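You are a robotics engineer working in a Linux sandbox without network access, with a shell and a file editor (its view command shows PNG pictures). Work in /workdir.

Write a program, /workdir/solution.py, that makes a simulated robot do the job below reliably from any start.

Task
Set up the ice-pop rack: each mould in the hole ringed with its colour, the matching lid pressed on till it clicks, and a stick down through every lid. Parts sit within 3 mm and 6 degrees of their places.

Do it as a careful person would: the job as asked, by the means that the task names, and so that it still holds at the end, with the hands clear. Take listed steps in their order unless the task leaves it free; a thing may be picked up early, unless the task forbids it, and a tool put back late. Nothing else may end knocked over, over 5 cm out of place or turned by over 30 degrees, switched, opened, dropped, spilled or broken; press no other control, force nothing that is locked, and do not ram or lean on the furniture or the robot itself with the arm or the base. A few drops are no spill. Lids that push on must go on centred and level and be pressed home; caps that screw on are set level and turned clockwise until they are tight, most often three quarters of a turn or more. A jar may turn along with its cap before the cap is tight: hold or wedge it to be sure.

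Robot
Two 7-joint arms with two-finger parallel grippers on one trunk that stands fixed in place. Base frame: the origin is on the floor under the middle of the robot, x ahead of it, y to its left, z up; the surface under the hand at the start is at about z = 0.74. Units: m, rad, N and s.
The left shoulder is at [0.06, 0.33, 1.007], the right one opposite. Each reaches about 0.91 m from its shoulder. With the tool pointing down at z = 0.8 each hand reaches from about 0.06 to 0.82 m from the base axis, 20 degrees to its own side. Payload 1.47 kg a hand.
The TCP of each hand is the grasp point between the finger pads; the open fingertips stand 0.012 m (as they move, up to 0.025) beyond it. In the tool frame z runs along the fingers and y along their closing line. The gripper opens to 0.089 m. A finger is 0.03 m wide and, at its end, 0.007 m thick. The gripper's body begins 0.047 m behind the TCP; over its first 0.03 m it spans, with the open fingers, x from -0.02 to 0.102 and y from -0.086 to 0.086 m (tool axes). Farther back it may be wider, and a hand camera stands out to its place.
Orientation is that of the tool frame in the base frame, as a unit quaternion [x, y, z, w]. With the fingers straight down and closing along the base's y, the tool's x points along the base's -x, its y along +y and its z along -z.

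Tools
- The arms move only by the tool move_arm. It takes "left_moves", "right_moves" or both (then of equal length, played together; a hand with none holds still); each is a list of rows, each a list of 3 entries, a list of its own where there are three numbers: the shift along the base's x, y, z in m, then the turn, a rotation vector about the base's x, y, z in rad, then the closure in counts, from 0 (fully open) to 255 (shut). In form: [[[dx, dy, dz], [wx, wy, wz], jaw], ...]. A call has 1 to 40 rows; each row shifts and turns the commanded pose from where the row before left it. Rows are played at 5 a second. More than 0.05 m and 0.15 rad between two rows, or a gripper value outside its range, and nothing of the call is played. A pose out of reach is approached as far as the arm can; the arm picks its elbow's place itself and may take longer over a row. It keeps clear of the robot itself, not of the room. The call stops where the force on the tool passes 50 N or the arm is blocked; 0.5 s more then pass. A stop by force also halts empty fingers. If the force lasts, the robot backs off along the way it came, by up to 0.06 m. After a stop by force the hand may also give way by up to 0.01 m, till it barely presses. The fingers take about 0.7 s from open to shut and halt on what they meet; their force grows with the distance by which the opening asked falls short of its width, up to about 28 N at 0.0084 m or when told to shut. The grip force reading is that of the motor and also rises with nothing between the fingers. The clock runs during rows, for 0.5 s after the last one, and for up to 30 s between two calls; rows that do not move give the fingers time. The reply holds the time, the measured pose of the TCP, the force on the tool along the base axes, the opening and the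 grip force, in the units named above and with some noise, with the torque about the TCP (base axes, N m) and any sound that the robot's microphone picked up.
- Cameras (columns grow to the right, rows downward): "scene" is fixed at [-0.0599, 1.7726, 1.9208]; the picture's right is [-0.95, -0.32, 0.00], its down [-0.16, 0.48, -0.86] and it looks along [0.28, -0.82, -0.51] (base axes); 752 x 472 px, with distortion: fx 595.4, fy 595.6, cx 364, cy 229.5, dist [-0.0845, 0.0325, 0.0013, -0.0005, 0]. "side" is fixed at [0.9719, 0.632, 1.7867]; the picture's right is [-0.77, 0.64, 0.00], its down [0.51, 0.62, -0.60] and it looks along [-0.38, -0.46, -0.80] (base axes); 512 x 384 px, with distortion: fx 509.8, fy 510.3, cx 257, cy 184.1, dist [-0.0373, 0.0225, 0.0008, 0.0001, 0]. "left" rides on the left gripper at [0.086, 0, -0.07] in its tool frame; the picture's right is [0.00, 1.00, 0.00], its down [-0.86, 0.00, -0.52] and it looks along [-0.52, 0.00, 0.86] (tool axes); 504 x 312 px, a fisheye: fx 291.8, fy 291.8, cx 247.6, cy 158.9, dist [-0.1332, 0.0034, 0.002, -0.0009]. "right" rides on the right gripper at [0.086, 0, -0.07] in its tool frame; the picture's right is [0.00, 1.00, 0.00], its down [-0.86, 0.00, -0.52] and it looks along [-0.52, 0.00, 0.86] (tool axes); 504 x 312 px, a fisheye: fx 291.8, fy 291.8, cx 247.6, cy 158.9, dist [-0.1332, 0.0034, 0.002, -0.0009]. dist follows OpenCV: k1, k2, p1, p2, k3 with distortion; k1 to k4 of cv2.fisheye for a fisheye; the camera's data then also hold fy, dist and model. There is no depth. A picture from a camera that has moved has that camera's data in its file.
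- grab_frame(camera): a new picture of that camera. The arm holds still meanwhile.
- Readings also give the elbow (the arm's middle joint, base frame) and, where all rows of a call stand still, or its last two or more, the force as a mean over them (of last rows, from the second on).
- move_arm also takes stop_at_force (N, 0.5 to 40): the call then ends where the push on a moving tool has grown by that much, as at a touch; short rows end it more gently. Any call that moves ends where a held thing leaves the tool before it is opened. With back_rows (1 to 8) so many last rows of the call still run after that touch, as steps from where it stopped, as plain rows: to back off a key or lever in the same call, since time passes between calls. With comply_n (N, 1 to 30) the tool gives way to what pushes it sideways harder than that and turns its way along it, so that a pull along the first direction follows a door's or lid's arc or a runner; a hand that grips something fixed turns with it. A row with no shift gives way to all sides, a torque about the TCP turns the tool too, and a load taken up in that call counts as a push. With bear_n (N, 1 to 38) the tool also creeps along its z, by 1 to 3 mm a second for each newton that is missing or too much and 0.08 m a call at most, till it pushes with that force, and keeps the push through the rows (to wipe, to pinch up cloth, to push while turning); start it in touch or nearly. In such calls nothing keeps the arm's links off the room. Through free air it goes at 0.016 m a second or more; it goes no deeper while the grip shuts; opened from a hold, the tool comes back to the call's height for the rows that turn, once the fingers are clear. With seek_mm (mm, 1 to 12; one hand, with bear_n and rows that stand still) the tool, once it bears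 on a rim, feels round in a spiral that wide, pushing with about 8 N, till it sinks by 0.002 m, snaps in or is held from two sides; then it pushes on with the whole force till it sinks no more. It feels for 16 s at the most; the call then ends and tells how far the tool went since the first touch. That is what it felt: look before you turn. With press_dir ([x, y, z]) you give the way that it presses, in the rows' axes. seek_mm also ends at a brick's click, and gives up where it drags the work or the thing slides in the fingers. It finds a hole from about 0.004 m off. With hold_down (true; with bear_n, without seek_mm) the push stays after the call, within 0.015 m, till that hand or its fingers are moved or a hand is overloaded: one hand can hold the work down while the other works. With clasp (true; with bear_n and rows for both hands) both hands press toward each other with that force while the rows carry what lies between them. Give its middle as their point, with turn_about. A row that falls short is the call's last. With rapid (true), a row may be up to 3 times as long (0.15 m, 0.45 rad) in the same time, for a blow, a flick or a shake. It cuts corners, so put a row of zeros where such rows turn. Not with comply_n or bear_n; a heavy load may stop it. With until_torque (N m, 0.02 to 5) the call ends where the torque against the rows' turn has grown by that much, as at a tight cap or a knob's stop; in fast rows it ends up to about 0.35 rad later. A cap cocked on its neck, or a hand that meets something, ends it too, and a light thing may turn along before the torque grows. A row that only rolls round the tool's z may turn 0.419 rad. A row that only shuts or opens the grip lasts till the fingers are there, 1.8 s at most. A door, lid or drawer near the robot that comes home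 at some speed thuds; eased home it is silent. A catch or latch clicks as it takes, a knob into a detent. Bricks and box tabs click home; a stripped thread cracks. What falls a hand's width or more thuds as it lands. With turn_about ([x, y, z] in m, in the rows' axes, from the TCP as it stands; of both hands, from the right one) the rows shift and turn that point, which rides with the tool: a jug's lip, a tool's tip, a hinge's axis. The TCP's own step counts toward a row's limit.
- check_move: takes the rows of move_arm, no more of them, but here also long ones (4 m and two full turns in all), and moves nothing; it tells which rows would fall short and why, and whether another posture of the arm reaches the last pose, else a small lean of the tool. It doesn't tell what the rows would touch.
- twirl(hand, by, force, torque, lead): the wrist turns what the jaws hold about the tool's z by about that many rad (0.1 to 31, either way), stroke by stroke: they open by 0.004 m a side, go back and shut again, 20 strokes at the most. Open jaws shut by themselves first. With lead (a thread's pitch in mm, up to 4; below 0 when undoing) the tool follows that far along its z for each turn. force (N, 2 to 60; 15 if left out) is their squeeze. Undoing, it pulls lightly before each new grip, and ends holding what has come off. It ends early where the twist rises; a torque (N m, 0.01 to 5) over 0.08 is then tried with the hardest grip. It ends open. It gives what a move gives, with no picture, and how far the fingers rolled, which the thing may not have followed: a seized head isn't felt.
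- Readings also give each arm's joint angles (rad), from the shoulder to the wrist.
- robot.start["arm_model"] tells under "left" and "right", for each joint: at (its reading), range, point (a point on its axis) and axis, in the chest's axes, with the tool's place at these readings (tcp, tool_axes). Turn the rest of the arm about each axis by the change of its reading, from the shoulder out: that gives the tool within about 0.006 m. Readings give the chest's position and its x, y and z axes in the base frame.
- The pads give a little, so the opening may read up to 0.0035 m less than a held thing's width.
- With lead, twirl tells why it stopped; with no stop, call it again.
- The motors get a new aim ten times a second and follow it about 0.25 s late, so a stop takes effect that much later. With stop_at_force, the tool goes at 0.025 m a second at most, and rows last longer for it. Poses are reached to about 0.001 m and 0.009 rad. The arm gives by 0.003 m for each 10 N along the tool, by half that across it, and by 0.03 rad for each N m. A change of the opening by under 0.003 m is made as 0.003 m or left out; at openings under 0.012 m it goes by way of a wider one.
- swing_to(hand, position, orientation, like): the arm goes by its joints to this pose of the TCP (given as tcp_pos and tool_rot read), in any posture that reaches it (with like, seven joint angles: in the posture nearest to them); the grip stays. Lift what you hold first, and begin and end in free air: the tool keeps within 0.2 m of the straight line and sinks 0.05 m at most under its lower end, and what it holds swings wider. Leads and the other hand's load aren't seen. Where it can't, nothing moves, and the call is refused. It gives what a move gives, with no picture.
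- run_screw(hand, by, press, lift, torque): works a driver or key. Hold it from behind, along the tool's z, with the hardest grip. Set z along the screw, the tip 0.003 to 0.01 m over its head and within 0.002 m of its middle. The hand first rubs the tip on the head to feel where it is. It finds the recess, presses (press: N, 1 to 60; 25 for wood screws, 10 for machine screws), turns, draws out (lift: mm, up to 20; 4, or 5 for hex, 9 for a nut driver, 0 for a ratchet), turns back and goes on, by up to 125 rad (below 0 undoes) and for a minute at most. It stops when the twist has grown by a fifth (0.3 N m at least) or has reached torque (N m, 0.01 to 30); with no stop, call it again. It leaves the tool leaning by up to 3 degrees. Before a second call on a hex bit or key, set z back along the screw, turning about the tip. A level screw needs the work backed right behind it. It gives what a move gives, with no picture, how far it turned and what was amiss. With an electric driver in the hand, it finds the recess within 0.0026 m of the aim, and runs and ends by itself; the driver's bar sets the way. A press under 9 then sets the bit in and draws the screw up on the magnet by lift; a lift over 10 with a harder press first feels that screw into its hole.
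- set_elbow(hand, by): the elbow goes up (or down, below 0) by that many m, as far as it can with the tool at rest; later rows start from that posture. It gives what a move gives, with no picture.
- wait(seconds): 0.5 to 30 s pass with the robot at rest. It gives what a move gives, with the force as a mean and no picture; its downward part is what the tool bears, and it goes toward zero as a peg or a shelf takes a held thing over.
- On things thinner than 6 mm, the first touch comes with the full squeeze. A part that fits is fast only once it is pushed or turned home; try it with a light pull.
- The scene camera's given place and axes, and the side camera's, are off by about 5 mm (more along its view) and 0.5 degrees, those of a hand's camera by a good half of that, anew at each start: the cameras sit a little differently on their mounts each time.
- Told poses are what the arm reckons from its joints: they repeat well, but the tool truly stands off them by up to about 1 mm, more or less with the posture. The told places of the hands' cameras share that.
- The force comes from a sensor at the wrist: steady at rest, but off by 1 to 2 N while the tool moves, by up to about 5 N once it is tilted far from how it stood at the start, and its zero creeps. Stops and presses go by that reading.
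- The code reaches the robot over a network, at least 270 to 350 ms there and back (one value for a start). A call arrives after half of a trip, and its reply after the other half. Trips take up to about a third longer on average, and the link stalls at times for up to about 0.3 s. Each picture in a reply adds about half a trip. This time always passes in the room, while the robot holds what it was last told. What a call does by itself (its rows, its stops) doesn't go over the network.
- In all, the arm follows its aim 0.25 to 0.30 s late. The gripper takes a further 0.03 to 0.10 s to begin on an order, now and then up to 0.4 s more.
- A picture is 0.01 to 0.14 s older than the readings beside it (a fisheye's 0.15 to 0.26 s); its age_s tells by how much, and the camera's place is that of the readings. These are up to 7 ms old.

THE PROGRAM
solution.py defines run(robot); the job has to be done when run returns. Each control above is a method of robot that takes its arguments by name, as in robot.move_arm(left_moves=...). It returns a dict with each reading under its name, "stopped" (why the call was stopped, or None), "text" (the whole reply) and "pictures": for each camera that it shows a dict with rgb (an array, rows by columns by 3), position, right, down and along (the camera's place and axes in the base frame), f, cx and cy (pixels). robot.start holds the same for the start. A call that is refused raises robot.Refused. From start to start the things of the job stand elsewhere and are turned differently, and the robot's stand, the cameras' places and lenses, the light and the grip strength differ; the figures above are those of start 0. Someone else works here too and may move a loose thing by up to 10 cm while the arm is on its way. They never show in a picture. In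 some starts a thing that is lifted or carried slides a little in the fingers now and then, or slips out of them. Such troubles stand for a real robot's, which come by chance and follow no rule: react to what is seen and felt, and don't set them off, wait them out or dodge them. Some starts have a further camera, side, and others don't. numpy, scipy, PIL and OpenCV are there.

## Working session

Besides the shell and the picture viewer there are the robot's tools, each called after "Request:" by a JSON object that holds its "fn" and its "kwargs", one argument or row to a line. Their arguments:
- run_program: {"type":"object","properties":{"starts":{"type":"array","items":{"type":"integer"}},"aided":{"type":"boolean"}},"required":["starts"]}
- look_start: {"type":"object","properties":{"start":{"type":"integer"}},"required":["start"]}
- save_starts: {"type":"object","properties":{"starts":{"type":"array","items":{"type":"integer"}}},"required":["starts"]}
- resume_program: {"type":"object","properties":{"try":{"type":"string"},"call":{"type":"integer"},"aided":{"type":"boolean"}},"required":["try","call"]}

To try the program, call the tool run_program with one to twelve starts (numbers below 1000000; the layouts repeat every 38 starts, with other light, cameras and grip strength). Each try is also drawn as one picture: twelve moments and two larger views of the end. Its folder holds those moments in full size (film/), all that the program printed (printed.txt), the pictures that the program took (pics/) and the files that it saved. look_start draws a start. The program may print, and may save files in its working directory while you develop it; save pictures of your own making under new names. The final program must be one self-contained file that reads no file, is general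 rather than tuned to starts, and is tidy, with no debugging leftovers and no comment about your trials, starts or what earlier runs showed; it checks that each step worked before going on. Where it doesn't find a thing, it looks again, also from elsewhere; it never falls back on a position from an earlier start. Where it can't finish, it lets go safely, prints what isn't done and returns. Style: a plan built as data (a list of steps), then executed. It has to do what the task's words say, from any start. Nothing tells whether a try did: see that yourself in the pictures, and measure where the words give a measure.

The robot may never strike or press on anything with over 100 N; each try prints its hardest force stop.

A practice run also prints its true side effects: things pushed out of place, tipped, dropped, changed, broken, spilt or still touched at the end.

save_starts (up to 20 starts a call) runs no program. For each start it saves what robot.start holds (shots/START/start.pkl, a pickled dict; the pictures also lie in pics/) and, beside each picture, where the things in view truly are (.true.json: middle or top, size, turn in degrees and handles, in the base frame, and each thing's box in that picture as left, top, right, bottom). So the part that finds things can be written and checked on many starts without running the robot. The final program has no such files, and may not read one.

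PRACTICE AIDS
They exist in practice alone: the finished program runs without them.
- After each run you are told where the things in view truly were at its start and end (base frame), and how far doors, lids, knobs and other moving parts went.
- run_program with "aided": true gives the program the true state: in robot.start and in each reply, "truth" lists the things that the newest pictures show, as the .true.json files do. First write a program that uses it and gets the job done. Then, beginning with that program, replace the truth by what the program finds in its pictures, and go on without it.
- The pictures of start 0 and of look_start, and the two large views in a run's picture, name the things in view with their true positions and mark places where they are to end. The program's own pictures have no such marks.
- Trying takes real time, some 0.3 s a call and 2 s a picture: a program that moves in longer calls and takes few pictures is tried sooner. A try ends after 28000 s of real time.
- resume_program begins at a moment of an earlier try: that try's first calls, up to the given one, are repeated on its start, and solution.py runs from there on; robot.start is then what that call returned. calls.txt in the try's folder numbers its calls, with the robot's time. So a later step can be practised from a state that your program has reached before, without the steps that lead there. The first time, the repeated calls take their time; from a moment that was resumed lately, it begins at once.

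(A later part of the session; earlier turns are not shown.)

View /workdir/runs/013_start1/film.png

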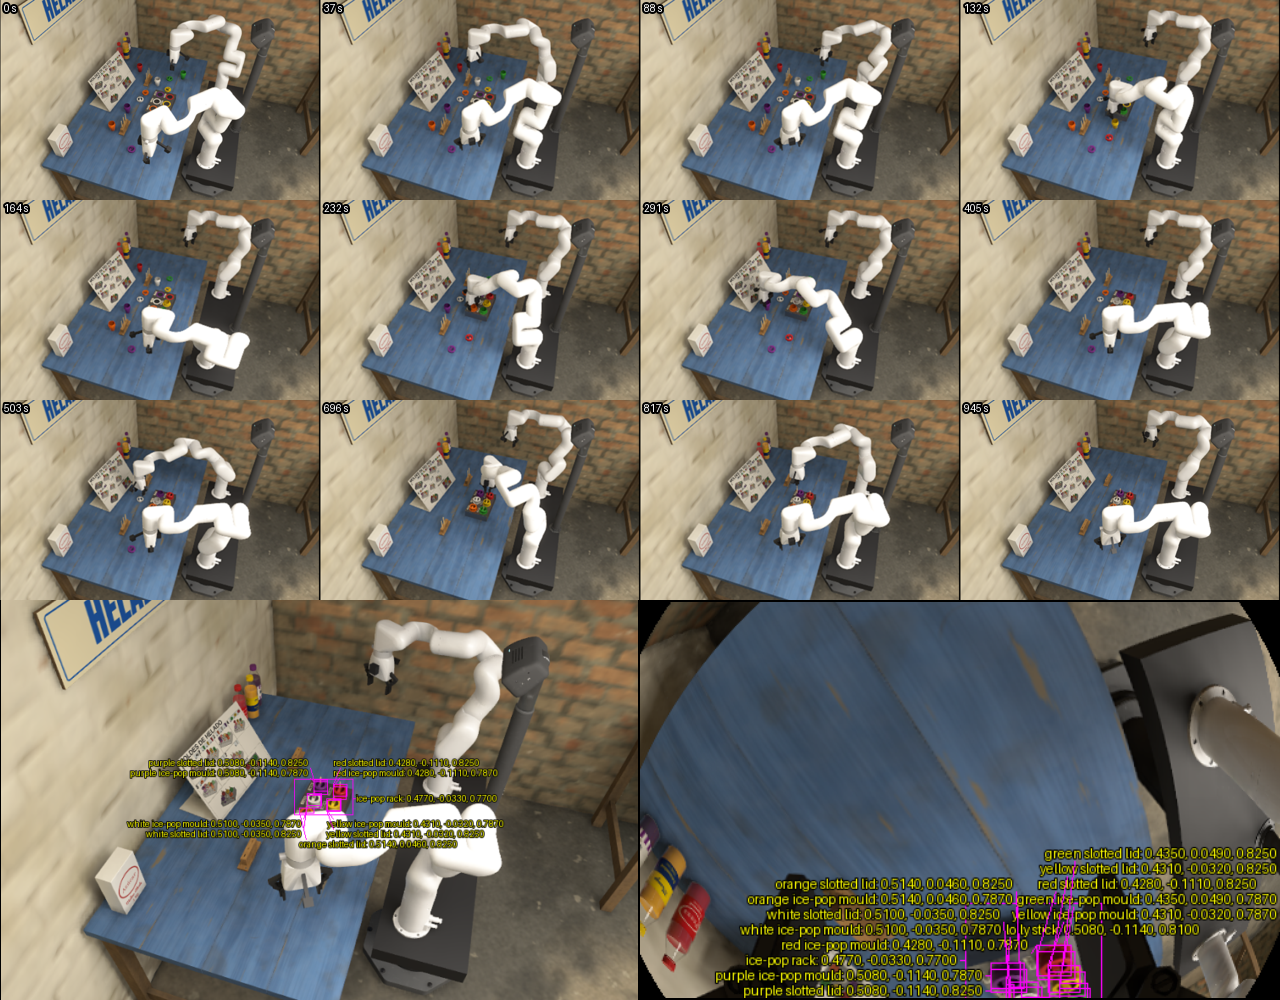

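```bash
cd /workdir && ls && wc -l src/*.py && cat build.sh && cat src/00_head.py src/10_geom.py src/15_arm.py
```

```text
__pycache__
build.sh
cam.py
dev.py
devtail.py
ed.py
final.py
lib.py
o1.txt
o2.txt
old
pics
runs
shots
solution.py
src
start0
sum.sh
surv.py
t1.py
t10.py
t11.py
t12.py
t13.py
t2.py
t3.py
t4.py
t5.py
t6.py
t7.py
t8.py
t9.py
truth.py
up.py
v
xlib.py
   21 src/00_head.py
  186 src/10_geom.py
  188 src/15_arm.py
  133 src/20_models.py
  106 src/30_view.py
  144 src/35_fit.py
  152 src/38_search.py
  184 src/50_scene.py
  196 src/60_plan.py
  356 src/70_job.py
 1666 total
#!/bin/bash
cd /workdir; cat src/[0-8]*.py > final.py
if [ "$1" = final ]; then cp final.py solution.py; else cat final.py devtail.py $1 > solution.py; fi
python -m pyflakes final.py 2>/dev/null; python -m py_compile solution.py; wc -l final.py
"""Sets up the ice-pop rack: moulds into their holes, lids pressed on, a stick through every lid.

Everything is found with the two hand cameras, by fitting solid models of the parts to the pictures.
"""
import contextlib
import functools
import itertools

import cv2
import numpy as np
from scipy import ndimage
from scipy.optimize import linear_sum_assignment
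from scipy.spatial import ConvexHull
from scipy.spatial.distance import cdist
from scipy.spatial.transform import Rotation


class Setback(Exception):
    """A step did not go as meant; the scene has to be looked at again."""


# ----------------------------------------------------------------- geometry

UP = np.array([0.0, 0.0, 1.0])


def rigid(turn=(0, 0, 0), shift=(0, 0, 0)):
    """A 4 x 4 pose from a rotation vector and a shift."""
    pose = np.eye(4)
    pose[:3, :3] = cv2.Rodrigues(np.array(turn, float))[0]
    pose[:3, 3] = shift
    return pose


def level(x, y, z, yaw=0.0):
    return rigid((0, 0, yaw), (x, y, z))


def shifted(pose, shift):
    return rigid(shift=shift) @ pose


def raised(pose, height):
    return shifted(pose, UP * height)


def twisted(pose, twist, centre):
    """The pose turned about the centre by twist[:3], then shifted by twist[3:]."""
    return rigid(twist[:3], centre + twist[3:]) @ shifted(pose, -centre)


def inverse(pose):
    back = np.eye(4)
    back[:3, :3] = pose[:3, :3].T
    back[:3, 3] = -pose[:3, 3] @ pose[:3, :3]
    return back


def carry(pose, points):
    return np.asarray(points, float) @ pose[:3, :3].T + pose[:3, 3]


def turn_of(matrix):
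    return Rotation.from_matrix(matrix[:3, :3]).as_rotvec()


def yaw_of(pose):
    return np.arctan2(pose[1, 0], pose[0, 0])


def lean_of(pose):
    return np.arccos(np.clip(pose[2, 2], -1, 1))


def wrap(angle, period=2 * np.pi):
    return (angle + period / 2) % period - period / 2


def norm(vectors):
    return np.linalg.norm(vectors, axis=-1)


def dot(a, b):
    return np.sum(a * b, axis=-1)


def unit(vectors):
    return vectors / (norm(vectors)[..., None] + 1e-12)


def box(xs, ys, zs):
    return np.array(list(itertools.product(xs, ys, zs)), float)


class Shape:
    """A solid made of turned profiles and convex blocks, with its sharp edges (built in mm)."""

    def __init__(self, contour_only=False):
        self.contour_only = contour_only
        self.bands = np.zeros((0, 4))
        self.blocks = []
        self.points = np.zeros((0, 3))
        self.tangents = np.zeros((0, 3))
        self.corners = np.zeros((0, 3))

    def middle(self):
        return (self.corners.min(0) + self.corners.max(0)) / 2

    def radius(self):
        return norm(self.corners - self.middle).max()

    def lathe(self, profile):
        profile = np.array(profile, float) / 1000
        self.bands = np.vstack([self.bands, np.hstack([profile[:-1], profile[1:]])])
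        angles = np.linspace(0, 2 * np.pi, 16, endpoint=False)
        for r, z in profile:
            ring = np.c_[r * np.cos(angles), r * np.sin(angles), np.full(16, z)]
            self.corners = np.vstack([self.corners, ring])
        return self

    def block(self, corners):
        corners = np.array(corners, float) / 1000
        self.blocks.append(np.unique(ConvexHull(corners).equations.round(7), axis=0))
        self.corners = np.vstack([self.corners, corners])
        return self

    def circle(self, r, z, centre=(0, 0), count=48):
        angles = np.linspace(0, 2 * np.pi, count, endpoint=False)
        cos, sin = np.cos(angles), np.sin(angles)
        points = np.c_[centre[0] + r * cos, centre[1] + r * sin, np.full(count, z)]
        return self._edges(points, np.c_[-sin, cos, 0 * cos])

    def line(self, a, b, count):
        a, b = np.array(a, float), np.array(b, float)
        parts = (np.arange(count) + 1.0) / (count + 1)
        return self._edges(a + parts[:, None] * (b - a), np.tile(unit(b - a), (count, 1)))

    def rectangle(self, xs, ys, z, counts):
        for y in ys:
            self.line((xs[0], y, z), (xs[1], y, z), counts[0])
        for x in xs:
            self.line((x, ys[0], z), (x, ys[1], z), counts[1])
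        return self

    def _edges(self, points, tangents):
        self.points = np.vstack([self.points, points / 1000])
        self.tangents = np.vstack([self.tangents, tangents])
        return self

    def outline(self, eye):
        """The sharp edges, and the lines where the turned walls curve out of the eye's sight."""
        points, tangents = [self.points], [self.tangents]
        far, bearing = np.hypot(eye[0], eye[1]), np.arctan2(eye[1], eye[0])
        for r0, z0, r1, z1 in self.bands[self.bands[:, 3] - self.bands[:, 1] > 0.008]:
            cos = (r0 + (r1 - r0) / (z1 - z0) * (eye[2] - z0)) / (far + 1e-9)
            if abs(cos) < 0.95:
                parts = np.linspace(0.1, 0.9, int((z1 - z0) / 0.004) + 2)[:, None]
                for angle in bearing + np.arccos(cos) * np.array([-1, 1]):
                    a = np.array([r0 * np.cos(angle), r0 * np.sin(angle), z0])
                    b = np.array([r1 * np.cos(angle), r1 * np.sin(angle), z1])
                    points.append(a + parts * (b - a))
                    tangents.append(np.tile(unit(b - a), (len(parts), 1)))
        return np.vstack(points), np.vstack(tangents)

    def hit(self, eye, rays):
        """How far along each ray the solid is first met, in ray lengths (inf for a miss)."""
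        first = np.full(len(rays), np.inf)
        to_middle = self.middle - eye
        near = (rays @ to_middle) ** 2 > (to_middle @ to_middle - self.radius ** 2) * dot(rays, rays)
        if not near.any():
            return first
        rays, found = rays[near], first[near]
        with np.errstate(all="ignore"):
            for r0, z0, r1, z1 in self.bands:
                if z0 == z1:
                    t = (z0 - eye[2]) / rays[:, 2]
                    r = norm(eye[:2] + t[:, None] * rays[:, :2])
                    found = np.where((t > 0) & ((r - r0) * (r - r1) <= 0), np.minimum(found, t), found)
                    continue
                slope = (r1 - r0) / (z1 - z0)
                r_eye, r_ray = r0 + slope * (eye[2] - z0), slope * rays[:, 2]
                a = rays[:, 0] ** 2 + rays[:, 1] ** 2 - r_ray ** 2
                b = rays[:, :2] @ eye[:2] - r_eye * r_ray
                root = np.sqrt(b * b - a * (eye[:2] @ eye[:2] - r_eye ** 2))
                for t in ((-b - root) / a, (-b + root) / a):
                    z = eye[2] + t * rays[:, 2]
                    found = np.where((t > 0) & ((z - z0) * (z - z1) <= 0), np.minimum(found, t), found)
            for planes in self.blocks:
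                speed = rays @ planes[:, :3].T + 1e-15
                t = -(planes[:, :3] @ eye + planes[:, 3]) / speed
                enter = np.where(speed < 0, t, -np.inf).max(1)
                leave = np.where(speed > 0, t, np.inf).min(1)
                found = np.where((enter > 0) & (enter < leave), np.minimum(found, enter), found)
        first[near] = found
        return first


def first_hit(solids, eye, rays):
    """The nearest of several (shape, pose) pairs along each ray from the eye."""
    first = np.full(len(rays), np.inf)
    for shape, pose in solids:
        first = np.minimum(first, shape.hit((eye - pose[:3, 3]) @ pose[:3, :3], rays @ pose[:3, :3]))
    return first


# ----------------------------------------------------------------- arms

UPPER_ARM, FOREARM, FOREARM_BEND = 0.2977, 0.3512, np.radians(12.75)
WRIST_OFFSET, TOOL_LENGTH = 0.076, 0.2465
MAX_STRETCH = 0.640
ROLL_RANGE = np.radians([35, 325])
OPENINGS = [0.0, 0.004, 0.026, 0.051, 0.061, 0.068, 0.0888]
JAW_COUNTS = [255, 245, 180, 110, 80, 60, 0]
TIP_LENGTHS = [0.025, 0.025, 0.025, 0.0227, 0.0211, 0.0196, 0.0125]
OPEN, SHUT = OPENINGS[-1], OPENINGS[0]


def tip_length(opening):
    """How far the fingertips stand beyond the TCP."""
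    return np.interp(opening, OPENINGS, TIP_LENGTHS)


def tool_pose(point, yaw, tilt=0.0):
    """The tool pointing down; a positive tilt swings the fingers away from the camera's side."""
    return level(*point, yaw) @ rigid((0, np.pi - tilt, 0))


def lean_and_yaw(pose):
    """Splits a tool's orientation into a yaw about the vertical and the lean that follows it."""
    axis = np.cross(-UP, pose[:3, 2])
    lean = unit(axis) * np.arctan2(norm(axis), -pose[2, 2])
    return lean, yaw_of(rigid(-lean) @ pose) + np.pi


class Arm:
    def __init__(self, robot, side):
        start = robot.start
        self.robot, self.side, self.other = robot, side, None
        self.sign = 1 if side == "left" else -1
        self.shoulder = np.add(start["chest position"], start["arm_model"][side]["point"][0])
        self.jaw, self.parked, self.heard, self.misses = OPEN, False, "", []
        self.load, self.hold, self.grasp = None, None, 0.0
        self.read(start)
        self.mount = inverse(self.pose) @ camera_pose(start["pictures"][side])
        self.gains = colour_gains(start["pictures"][side])

    def read(self, reply):
        side = self.side
        self.pose = rigid(Rotation.from_quat(reply[side + "_tool_rot"]).as_rotvec(), reply[side + "_tcp_pos"])
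        self.opening = reply[side + "_gripper_width"]
        self.fingers = finger_shape(round(self.opening * 1000))
        self.roll = np.pi + self.sign * reply[side + "_joint angles"][6]
        self.elbow = np.array(reply[side + "_elbow"])
        self.heard += str(reply.get("heard", ""))
        if self.load:
            self.load.pose = self.pose @ self.hold

    def posture(self, poses):
        """With the elbow up: the stretch from shoulder to wrist, the last joint's roll, the elbow's place,
        and whether the wrist bends the usual way."""
        along = poses[..., :3, 2]
        flange = forearm = poses[..., :3, 3] - TOOL_LENGTH * along - self.shoulder
        for _ in range(3):
            out = unit(forearm - dot(forearm, along)[..., None] * along)
            wrist = flange - WRIST_OFFSET * out
            stretch, way = norm(wrist), unit(wrist)
            up = unit(UP - way[..., 2:] * way)
            cos = (FOREARM ** 2 + stretch ** 2 - UPPER_ARM ** 2) / (2 * FOREARM * stretch)
            drop = np.arccos(np.clip(cos, -1, 1))[..., None]
            forearm = way * np.cos(drop + FOREARM_BEND) - up * np.sin(drop + FOREARM_BEND)
        roll = np.arctan2(dot(out, -poses[..., :3, 1]), dot(out, -poses[..., :3, 0])) % (2 * np.pi)
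        elbow = self.shoulder + wrist - FOREARM * (way * np.cos(drop) - up * np.sin(drop))
        bend = along - dot(along, forearm)[..., None] * forearm
        return stretch, roll, elbow, (norm(bend) > 0.25) & (bend[..., 2] < 0.1 * norm(bend))

    def reaches(self, poses):
        stretch, roll, _, usual = self.posture(poses)
        return usual & (stretch < MAX_STRETCH) & (stretch > 0.27) & (roll > ROLL_RANGE[0]) & (roll < ROLL_RANGE[1])

    def bearing(self, point):
        return np.arctan2(point[1] - self.shoulder[1], point[0] - self.shoulder[0])

    def drawn_in(self, pose):
        """The pose, moved level toward the shoulder as far as it takes to be within reach."""
        for _ in range(4):
            excess = self.posture(pose)[0] - MAX_STRETCH
            if excess > 0:
                pose = shifted(pose, excess * unit((self.shoulder - pose[:3, 3]) * (1, 1, 0)))
        return pose

    def path(self, waypoints, stride=0.04):
        """Poses a row apart through the waypoints, turning the way that the last joint allows."""
        def coordinates(pose, roll):
            lean, yaw = lean_and_yaw(pose)
            return np.r_[pose[:3, 3], lean, roll + wrap(yaw - self.bearing(pose[:3, 3]) - roll)]

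        poses, here = [], coordinates(self.pose, self.roll)
        for waypoint in waypoints:
            there = coordinates(waypoint, self.posture(waypoint)[1])
            swing = self.bearing(there) - self.bearing(here) + there[6] - here[6]
            turn = np.hypot(swing, norm(there[3:6] - here[3:6]))
            count = int(max(norm(there[:3] - here[:3]) / stride, turn / 0.12)) + 1
            for part in np.arange(1, count + 1) / count:
                c = here + part * (there - here)
                pose = tool_pose(c[:3], c[6] + self.bearing(c))
                pose[:3, :3] = rigid(c[3:6])[:3, :3] @ pose[:3, :3]
                poses.append(self.drawn_in(pose))
            here = there
        return poses

    def call(self, tool, **arguments):
        """Uses one of the robot's tools and reads the reply; tells why the call was stopped, if it was."""
        try:
            reply = getattr(self.robot, tool)(**arguments)
        except self.robot.Refused as refusal:
            raise Setback(f"{tool} was refused: {refusal}") from refusal
        self.read(reply)
        if self.load and self.opening < self.grasp / 2:
            lost, self.load = self.load, None
            lost.pose = None
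            raise Setback(f"the {lost} slipped out of the fingers")
        return reply["stopped"] or ""

    def play(self, poses, hold=1, **options):
        """Sends the poses as rows, and some rows that stand still."""
        counts = int(round(np.interp(self.jaw, OPENINGS, JAW_COUNTS)))
        rows = []
        for a, b in zip([self.pose] + poses, poses):
            shift, turn = b[:3, 3] - a[:3, 3], turn_of(b @ inverse(a))
            count = int(max(norm(shift) / 0.049, norm(turn) / 0.147)) + 1
            rows += [[(shift / count).tolist(), (turn / count).tolist(), counts]] * count
        rows += [[[0, 0, 0], [0, 0, 0], counts]] * hold
        for first in range(0, len(rows), 40):
            stopped = self.call("move_arm", **{self.side + "_moves": rows[first:first + 40]}, **options)
            if stopped:
                return stopped
        return ""

    def is_at(self, pose, tolerance):
        return norm((pose - self.pose)[:3, 3]) < tolerance and norm(turn_of(pose @ inverse(self.pose))) < 15 * tolerance

    def go(self, *waypoints, stride=0.04):
        """Goes through the waypoints, and makes sure that it has come to the last."""
        end = self.drawn_in(waypoints[-1])
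        for _ in range(3):
            if self.is_at(end, 0.002):
                return
            stopped = self.play(self.path(waypoints, stride), hold=2)
            if stopped and "left the tool" not in stopped:
                raise Setback(stopped)
            if not stopped:
                waypoints = waypoints[-1:]
        if not self.is_at(end, 0.006):
            raise Setback(f"the {self.side} arm does not get there")

    def raise_elbow(self):
        sag = self.posture(self.pose)[2][2] - self.elbow[2]
        if sag > 0.02:
            with contextlib.suppress(self.robot.Refused):
                self.read(self.robot.set_elbow(hand=self.side, by=float(sag + 0.01)))

    def settle(self, target):
        """Goes to a pose nearby and takes out what error is left, in damped steps since the joints overshoot."""
        self.go(target, stride=0.015)
        for _ in range(2):
            if not self.is_at(target, 0.0006):
                self.play([shifted(target, 0.35 * (self.pose - target)[:3, 3])], hold=2)

    def feel(self, target, force=4.0, stride=0.005):
        """Moves slowly toward the target and stops at a touch; gives the distance that is left."""
        stopped = self.play(self.path([target], stride), stop_at_force=force)
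        if stopped and "force" not in stopped:
            raise Setback(stopped)
        return norm((target - self.pose)[:3, 3])

    def descend(self, target, by_touch):
        if by_touch and self.feel(target, 6.0) > 0.01:
            raise Setback(f"the {self.side} hand met something on its way down")
        self.go(target, stride=0.03)

    def set_jaw(self, opening):
        self.jaw = opening
        self.play([], hold=3)

    def press(self, force, **options):
        """Bears straight down with the force."""
        self.play([], hold=8, bear_n=force, press_dir=[0, 0, -1], **options)

    @property
    def clicked(self):
        return "snap" in self.heard or "click" in self.heard
```

```bash
cd /workdir && cat src/20_models.py src/30_view.py src/35_fit.py
```

```text
# ----------------------------------------------------------------- the things of the job

TABLE = 0.74
RACK_HEIGHT = 0.06
HOLES = {"green": (0.08, 0.04), "yellow": (0.0, 0.04), "red": (-0.08, 0.04),
         "orange": (0.08, -0.04), "white": (0.0, -0.04), "purple": (-0.08, -0.04)}
SLOTS = (-0.034, 0.0, 0.034)
STICK_LENGTH = 0.114


def rack_shape():
    shape = Shape().block(box((-123, 123), (-92, 80), (0, 60)))
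    for x, y in np.array(list(HOLES.values())) * 1000:
        shape.circle(31, 60, (x, y), 24).circle(22.3, 60, (x, y), 16)
        shape.rectangle((x - 22.1, x + 22.1), (y - 46.2, y - 33.6), 60, (3, 1))
    return shape


def mould_shape():
    shape = Shape().lathe([(0, 0), (16.8, 0), (22.1, 50), (26, 50), (26, 53), (23.3, 53), (23.3, 74),
                           (21.7, 74), (21.7, 53), (15.8, 3), (0, 3)])
    for r, z in (16.8, 0), (26, 50), (26, 53), (23.3, 74), (21.7, 74):
        shape.circle(r, z, count=36)
    return shape


def lid_shape():
    shape = Shape().lathe([(24, 0), (26.5, 0), (26.5, 11), (26, 12), (17.7, 12), (17.7, 10), (24, 10), (24, 0)])
    shape.block(np.vstack([box((-19, 19), (-5.6, 5.6), (10, 12)), box((-9.6, 9.6), (-5.6, 5.6), (19,))]))
    shape.circle(26.5, 0).circle(26, 12).circle(17.7, 12, count=36)
    shape.rectangle((-9.6, 9.6), (-5.6, 5.6), 19, (5, 2)).rectangle((-7.6, 7.6), (-3.6, 3.6), 19, (3, 1))
    for y in -5.6, 5.6:
        shape.line((-17, y, 10), (17, y, 10), 8)
        for sign in -1, 1:
            shape.line((sign * 19, y, 12), (sign * 9.6, y, 19), 2)
    return shape


def stick_shape():
    angles = np.linspace(0, np.pi, 7)
    rim = [(5 * np.cos(a), 109 + 5 * np.sin(a)) for a in angles] + [(-5 * np.cos(a), 5 - 5 * np.sin(a)) for a in angles]
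    shape = Shape(contour_only=True).block([(x, y, z) for x, z in rim for y in (-1, 1)])
    for (x0, z0), (x1, z1) in zip(rim, rim[1:] + rim[:1]):
        count = 1 if abs(z1 - z0) < 10 else 16
        for y in -1, 1:
            shape.line((x0, y, z0), (x1, y, z1), count)
        shape.line((x0, -1, z0), (x0, 1, z0), 1)
    return shape


def stand_shape():
    shape = Shape().block(box((-68.7, 68.7), (-20.1, 20.1), (0, 9.3))).block(box((-51, 51), (-11, 11), (9.3, 44.4)))
    shape.rectangle((-68.7, 68.7), (-20.1, 20.1), 0, (12, 5)).rectangle((-68.7, 68.7), (-20.1, 20.1), 9.3, (12, 5))
    shape.rectangle((-51, 51), (-11, 11), 44.4, (10, 4))
    for x, y in itertools.product((-51, 51), (-11, 11)):
        shape.line((x, y, 9.3), (x, y, 44.4), 4)
    return shape


@functools.cache
def finger_shape(opening_mm):
    """Both fingers with their links, a little larger than they are."""
    shape, half, tip = Shape(), opening_mm / 2, tip_length(opening_mm / 1000) * 1000
    for sign in -1, 1:
        for width, thickness, front, back in (16, 8.5, 1, -45), (16, 15, -7, -45), (20, 45, -36, -80):
            shape.block(box((-width, width), (sign * (half - 0.5), sign * (half + thickness)), (tip + front, tip + back)))
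    return shape


SHAPES = {"rack": rack_shape(), "mould": mould_shape(), "lid": lid_shape(), "stick": stick_shape(),
          "stand": stand_shape()}

# The angles between its axis and the vertical at which a part can lie on the table.
RESTS = {"mould": np.radians([0, 79.6, 180]), "lid": np.radians([0, 90, 180]), "stick": np.radians([90])}


def rest_pose(kind, lean):
    """The part with its lowest point on the table and its middle over the origin, leaning about its y."""
    shape = SHAPES[kind]
    pose = rigid((0, lean, 0)) @ level(*-shape.middle, np.pi / 2 if kind == "stick" else 0)
    return shifted(pose, UP * (TABLE - carry(pose, shape.corners)[:, 2].min()))


def upended(shape, pose):
    return pose @ rigid((0, np.pi, 0), 2 * shape.middle * UP)


class Thing:
    def __init__(self, kind, colour, pose=None):
        self.kind, self.colour, self.pose = kind, colour, pose
        self.shape, self.tries = SHAPES[kind], 0

    def __str__(self):
        return f"{self.colour} {self.kind}"

    @property
    def middle(self):
        return carry(self.pose, self.shape.middle)

    @property
    def heights(self):
        """Its lowest and its highest point."""
        heights = carry(self.pose, self.shape.corners)[:, 2]
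        return heights.min(), heights.max()

    def apart(self, pose):
        """How far its corners are at most from where they would be at the pose."""
        return norm(carry(self.pose, self.shape.corners) - carry(pose, self.shape.corners)).max()

    def pierces(self, holder):
        """Whether the thing would lie partly inside the wood of a stand or the body of the rack."""
        points = carry(inverse(holder.pose) @ self.pose, self.shape.points)
        inside = np.any([(points @ planes[:, :3].T + planes[:, 3] < -0.002).all(1) for planes in holder.shape.blocks], 0)
        for hole in HOLES.values() if holder.kind == "rack" else ():
            inside &= norm(points[:, :2] - hole) > 0.028
        return inside.mean() > 0.1

    def distance(self, points):
        """From the points to an upright cylinder or box that holds the thing and all that is under it."""
        corners = carry(self.pose, self.shape.corners)
        if self.kind in ("mould", "lid") and abs(self.pose[2, 2]) > 0.95:
            radius = norm(corners[:, :2] - self.middle[:2]).max()
            sideways = norm(points[..., :2] - self.middle[:2]) - radius
        else:
            heading = self.pose[:2, 0] if abs(self.pose[2, 2]) > 0.95 else self.pose[:2, 2]
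            axes = level(0, 0, 0, np.arctan2(heading[1], heading[0]))[:2, :2]
            flat, span = points[..., :2] @ axes, corners[:, :2] @ axes
            beyond = np.maximum(span.min(0) - flat, flat - span.max(0))
            sideways = norm(np.maximum(beyond, 0)) + np.minimum(beyond.max(-1), 0)
        above = points[..., 2] - corners[:, 2].max()
        return np.hypot(np.maximum(sideways, 0), np.maximum(above, 0)) + np.minimum(np.maximum(sideways, above), 0)


# ----------------------------------------------------------------- pictures

# Hue from and to (degrees), least and greatest saturation, least brightness.
COLOURS = {"red": (-25, 8, 0.22, 1, 0.04), "orange": (8, 27, 0.35, 1, 0.06), "yellow": (37, 66, 0.42, 1, 0.06),
           "green": (90, 165, 0.22, 1, 0.03), "purple": (258, 325, 0.2, 1, 0.03), "white": (0, 360, 0, 0.17, 0.18),
           "wood": (27, 46, 0.17, 0.66, 0.15), "table": (200, 230, 0.2, 1, 0.08)}
TABLE_TINT = np.array([0.76, 1.0, 1.33])
FIELD_OF_VIEW = 1.03


def camera_pose(picture):
    axes = np.array([picture["right"], picture["down"], picture["along"]]).T
    return rigid(Rotation.from_matrix(axes).as_rotvec(), picture["position"])


def colour_gains(picture):
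    """The gains that take a camera's colour cast out, judged by the blue of the table."""
    rgb = cv2.GaussianBlur(picture["rgb"].astype(np.float32), (0, 0), 1.0)
    hue, saturation, value = cv2.cvtColor(rgb / 255, cv2.COLOR_RGB2HSV).transpose(2, 0, 1)
    blue = rgb[(hue > 190) & (hue < 240) & (saturation > 0.12) & (value > 0.2)]
    if len(blue) < 3000:
        return np.ones(3, np.float32)
    return np.clip(TABLE_TINT / np.median(blue / blue[:, 1:2], axis=0), 0.8, 1.25).astype(np.float32)


class View:
    """One picture of a hand's fisheye camera, with the poses of both hands."""

    def __init__(self, picture, arm):
        self.arm, self.tool = arm, arm.pose
        self.fingers, self.other_hand = arm.fingers, (arm.other.fingers, arm.other.pose)
        self.focal = np.array([picture["f"], picture["fy"]])
        self.centre = np.array([picture["cx"], picture["cy"]])
        self.angles = np.linspace(0, np.pi / 2, 600)
        self.radii = self.angles * np.polyval(np.r_[picture["dist"][::-1], 1], self.angles ** 2)
        self.radii = np.maximum.accumulate(self.radii)
        self.image = cv2.GaussianBlur(picture["rgb"].astype(np.float32), (0, 0), 0.6)
        self.size = np.array(self.image.shape[1::-1])
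        self.hsv = cv2.cvtColor(cv2.GaussianBlur(self.image, (0, 0), 0.7) * arm.gains / 255, cv2.COLOR_RGB2HSV)
        self.masks = {}

    @property
    def camera(self):
        return self.tool @ self.arm.mount

    @property
    def eye(self):
        return self.camera[:3, 3]

    def project(self, points):
        local = carry(inverse(self.camera), points)
        radius = np.interp(np.arctan2(norm(local[..., :2]), local[..., 2]), self.angles, self.radii)
        return self.centre + self.focal * unit(local[..., :2]) * radius[..., None]

    def rays(self, pixels):
        flat = (pixels - self.centre) / self.focal
        angle = np.interp(norm(flat), self.radii, self.angles)[..., None]
        return np.concatenate([unit(flat) * np.sin(angle), np.cos(angle)], -1) @ self.camera[:3, :3].T

    def on_plane(self, pixels, height):
        rays = self.rays(pixels)
        return self.eye + rays * (height - self.eye[2]) / np.minimum(rays[..., 2:], -1e-3)

    def inside(self, pixels, border=0):
        rim = np.interp(FIELD_OF_VIEW, self.angles, self.radii) - border / self.focal[0]
        return (((pixels >= border) & (pixels <= self.size - 1 - border)).all(-1)
                & (norm((pixels - self.centre) / self.focal) < rim))

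    def depth(self, things, rays):
        """How far along each ray the first of the things, or a finger, is met."""
        solids = [(thing.shape, thing.pose) for thing in things] + [(self.fingers, self.tool), self.other_hand]
        return first_hit(solids, self.eye, rays)

    def sees(self, points, things):
        """Which of the points lie in the picture with nothing in front of them."""
        rays = points - self.eye
        return self.inside(self.project(points), 3) & (self.depth(things, rays) > 1 - 0.0015 / norm(rays))

    def silhouette(self, shape, pose):
        return cv2.convexHull(self.project(carry(pose, shape.corners)).astype(np.float32))[:, 0]

    def depth_map(self, things):
        """For each pixel, how far away the things or the fingers are; zero beyond the lens's rim."""
        pixels = np.dstack(np.meshgrid(np.arange(1, self.size[0], 3), np.arange(1, self.size[1], 3))).astype(float)
        depth = self.depth(things, self.rays(pixels.reshape(-1, 2))).reshape(pixels.shape[:2])
        return cv2.resize(np.where(self.inside(pixels), depth, 0), tuple(self.size), interpolation=cv2.INTER_NEAREST)

    def usable(self):
        """The pixels that show the room."""
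        return np.isinf(self.depth_map([]))

    def mask(self, colour):
        if colour not in self.masks:
            low, high, pale, deep, dark = COLOURS[colour]
            hue, saturation, value = self.hsv.transpose(2, 0, 1)
            self.masks[colour] = (((hue - low) % 360 <= high - low) & (saturation >= pale) & (saturation <= deep)
                                  & (value > dark) & self.usable)
        return self.masks[colour]

    def lookup(self, picture, pixels):
        """The picture's values at the pixels, and zero outside it."""
        column, row = np.moveaxis(np.clip(np.round(pixels), 0, self.size - 1).astype(int), -1, 0)
        return picture[row, column] * self.inside(pixels)


# ----------------------------------------------------------------- fitting models to edges

# How far a pose may be off: a column for each way that it can turn (rows 0 to 2) or shift (rows 3 to 5).
RESTING = np.diag([0.001, 0.001, 0.1, 0.003, 0.003, 0.0003])
LOOSE = np.diag([0.1, 0.1, 0.1, 0.003, 0.003, 0.003])
SLIGHT = np.diag([0.002, 0.002, 0.008, 0.0015, 0.0015, 0.0007])
MOUNT_SPREAD = np.diag([0.006, 0.006, 0.006, 0.003, 0.003, 0.005])
POSTURE_SPREAD = 0.0005
FAINT_EDGE = 3.5


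class Edges:
    """A thing's visible edge points in one view, with the picture's contrast along a short line across each."""

    STEP = 0.25

    def __init__(self, view, thing, others, reach):
        pose, shape = thing.pose, thing.shape
        points, tangents = shape.outline(carry(inverse(pose), view.eye))
        points, tangents = carry(pose, points), tangents @ pose[:3, :3].T
        pixels = view.project(points)
        normals = unit(view.project(points + 1e-4 * tangents) - pixels)[:, ::-1] * (-1, 1)
        seen = view.sees(points, [thing] + [other for other in others if other is not thing])
        if shape.contour_only:
            sides = [first_hit([(shape, pose)], view.eye, view.rays(pixels + side * normals)) for side in (-0.1, 0.1)]
            seen &= np.isinf(sides[0] + sides[1])
        self.view, self.thing, self.reach, self.count = view, thing, reach, int(seen.sum())
        self.points, self.pixels, self.normals = points[seen], pixels[seen], normals[seen]
        moved = view.project(self.points[:, None] + 1e-4 * np.eye(3)) - self.pixels[:, None]
        self.slopes = dot(moved, self.normals[:, None]) / 1e-4
        steps = np.arange(-reach - 1, reach + 1.01, self.STEP)
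        self.offsets, self.contrast = steps[2:-2], np.zeros((self.count, len(steps) - 4))
        if self.count:
            line = (self.pixels[:, None] + steps[:, None] * self.normals[:, None]).astype(np.float32)
            colours = cv2.remap(view.image, line[..., 0], line[..., 1], cv2.INTER_CUBIC,
                                borderMode=cv2.BORDER_REPLICATE)
            self.contrast = norm(colours[:, 4:] - colours[:, :-4])

    def motion(self, centre):
        """How many pixels each point moves across its edge for a twist about the centre."""
        return np.hstack([np.cross(self.points - centre, self.slopes), self.slopes])

    def matches(self):
        """For each point, the offset of the likeliest edge in the picture, and whether there is one."""
        before, here, after = self.contrast[:, :-2], self.contrast[:, 1:-1], self.contrast[:, 2:]
        peak = (here >= before) & (here > after) & (here > FAINT_EDGE)
        merit = peak * np.sqrt(here) / (1 + (self.offsets[1:-1] / self.reach) ** 2)
        best = np.arange(self.count), merit.argmax(1)
        between = (before - after)[best] / np.minimum((before - 2 * here + after)[best], -1e-6) / 2
        return self.offsets[1:-1][best[1]] + self.STEP * between, peak[best]

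    def merit(self, twists):
        """How much contrast the points would lie on after each of the twists."""
        moved = self.motion(self.thing.middle) @ twists.T
        index = np.clip(np.round((moved - self.offsets[0]) / self.STEP).astype(int), 0, len(self.offsets) - 1)
        contrast = np.take_along_axis(self.contrast, index, axis=1)
        return np.sum(contrast / (contrast + 15), axis=0)


def facing(views, thing):
    """The views whose field takes in some of the thing."""
    return [view for view in views if view.inside(view.project(carry(thing.pose, thing.shape.corners))).any()]


def snap(views, thing, others, spread, reach=10):
    """Jumps to the best of many poses drawn from the spread; gives the mean contrast that its edges lie on."""
    sets = [Edges(view, thing, others, reach) for view in facing(views, thing)]
    draws = np.random.default_rng(0).standard_normal((3, 500, 6)) @ spread.T
    best, merit = np.zeros(6), 0.0
    for draw, scale in zip(draws, (1.0, 0.5, 0.2)):
        twists = np.vstack([best, best + scale * draw])
        merits = sum((edges.merit(twists) for edges in sets), np.zeros(len(twists)))
        best, merit = twists[merits.argmax()], merits.max()
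    thing.pose = twisted(thing.pose, best, thing.middle)
    return merit / (sum(edges.count for edges in sets) + 10)


def adjust(views, spreads, others, reaches=(3, 2, 1.5, 1.5), arms=()):
    """Moves things (the keys of spreads) till their edges lie on those in the views; likewise the arms' cameras."""
    columns = {key: slice(6 * i, 6 * i + 6) for i, key in enumerate([*spreads, *arms, *(views if arms else [])])}
    total = np.zeros(6 * len(columns))
    for reach in reaches:
        rows, offsets = [np.zeros((0, len(total)))], [np.zeros(0)]
        for thing, spread in spreads.items():
            for view in facing(views, thing):
                edges = Edges(view, thing, others, reach)
                offset, found = edges.matches()
                row = np.zeros((edges.count, len(total)))
                row[:, columns[thing]] = edges.motion(thing.middle) @ spread
                if arms:
                    axes = np.kron(np.eye(2), view.camera[:3, :3])
                    row[:, columns[view.arm]] = -edges.motion(view.eye) @ axes @ MOUNT_SPREAD
                    row[:, columns[view]][:, 3:] = -edges.slopes * POSTURE_SPREAD
                rows.append(row[found])
                offsets.append(offset[found])
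        rows, offsets, step = np.vstack(rows), np.concatenate(offsets), np.zeros(len(total))
        for softness in reach, reach / 2, reach / 4, reach / 4:
            weighted = rows.T / (1 + ((offsets - rows @ step) / softness) ** 2)
            step = np.linalg.solve(weighted @ rows + np.eye(len(total)), weighted @ offsets - total)
        total += step
        for thing, spread in spreads.items():
            thing.pose = twisted(thing.pose, spread @ step[columns[thing]], thing.middle)
        for arm in arms:
            arm.mount = arm.mount @ rigid(*np.split(MOUNT_SPREAD @ step[columns[arm]], 2))
        for view in views if arms else []:
            view.tool = shifted(view.tool, POSTURE_SPREAD * step[columns[view]][3:])


def edge_support(views, thing, others, unseen=0.0):
    """The share of the thing's visible edge points that the pictures bear out; tends to unseen if few are visible."""
    hits, count = 20 * unseen, 10 + 10 * unseen
    for view in facing(views, thing):
        edges = Edges(view, thing, others, 2)
        offset, found = edges.matches()
        hits += np.sum(found & (abs(offset) < 1))
        count += edges.count
    return hits / count


def colour_support(views, thing, others):
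    """The share of the thing's visible surface that has its colour, less the share of its surroundings that has."""
    tally = np.zeros((2, 2))
    others = [other for other in others if other is not thing]
    for view in facing(views, thing):
        outline = view.silhouette(thing.shape, thing.pose)
        low, high = np.maximum(outline.min(0) - 6, 0), np.minimum(outline.max(0) + 6, view.size - 1)
        step = max(1.0, np.sqrt(cv2.contourArea(outline) / 300))
        pixels = np.dstack(np.meshgrid(*map(np.arange, low, high, (step, step)))).reshape(-1, 2)
        pixels = pixels[view.lookup(view.usable, pixels)]
        rays = view.rays(pixels)
        own, cover = first_hit([(thing.shape, thing.pose)], view.eye, rays), view.depth(others, rays)
        gap = -np.array([cv2.pointPolygonTest(outline, tuple(pixel), True) for pixel in pixels])
        coloured = view.lookup(view.mask(thing.colour), pixels)
        for row, chosen in zip(tally, (own < cover, (gap > 2) & (gap < 6) & np.isinf(cover))):
            row += coloured[chosen].sum(), chosen.sum()
    shares = tally[:, 0] / (tally[:, 1] + 15)
    return shares[0] - 0.7 * shares[1]


def support(views, thing, others):
    """How well the views bear out the thing at its pose (0 to 1)."""
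    return edge_support(views, thing, others) * max(colour_support(views, thing, others), 0)
```

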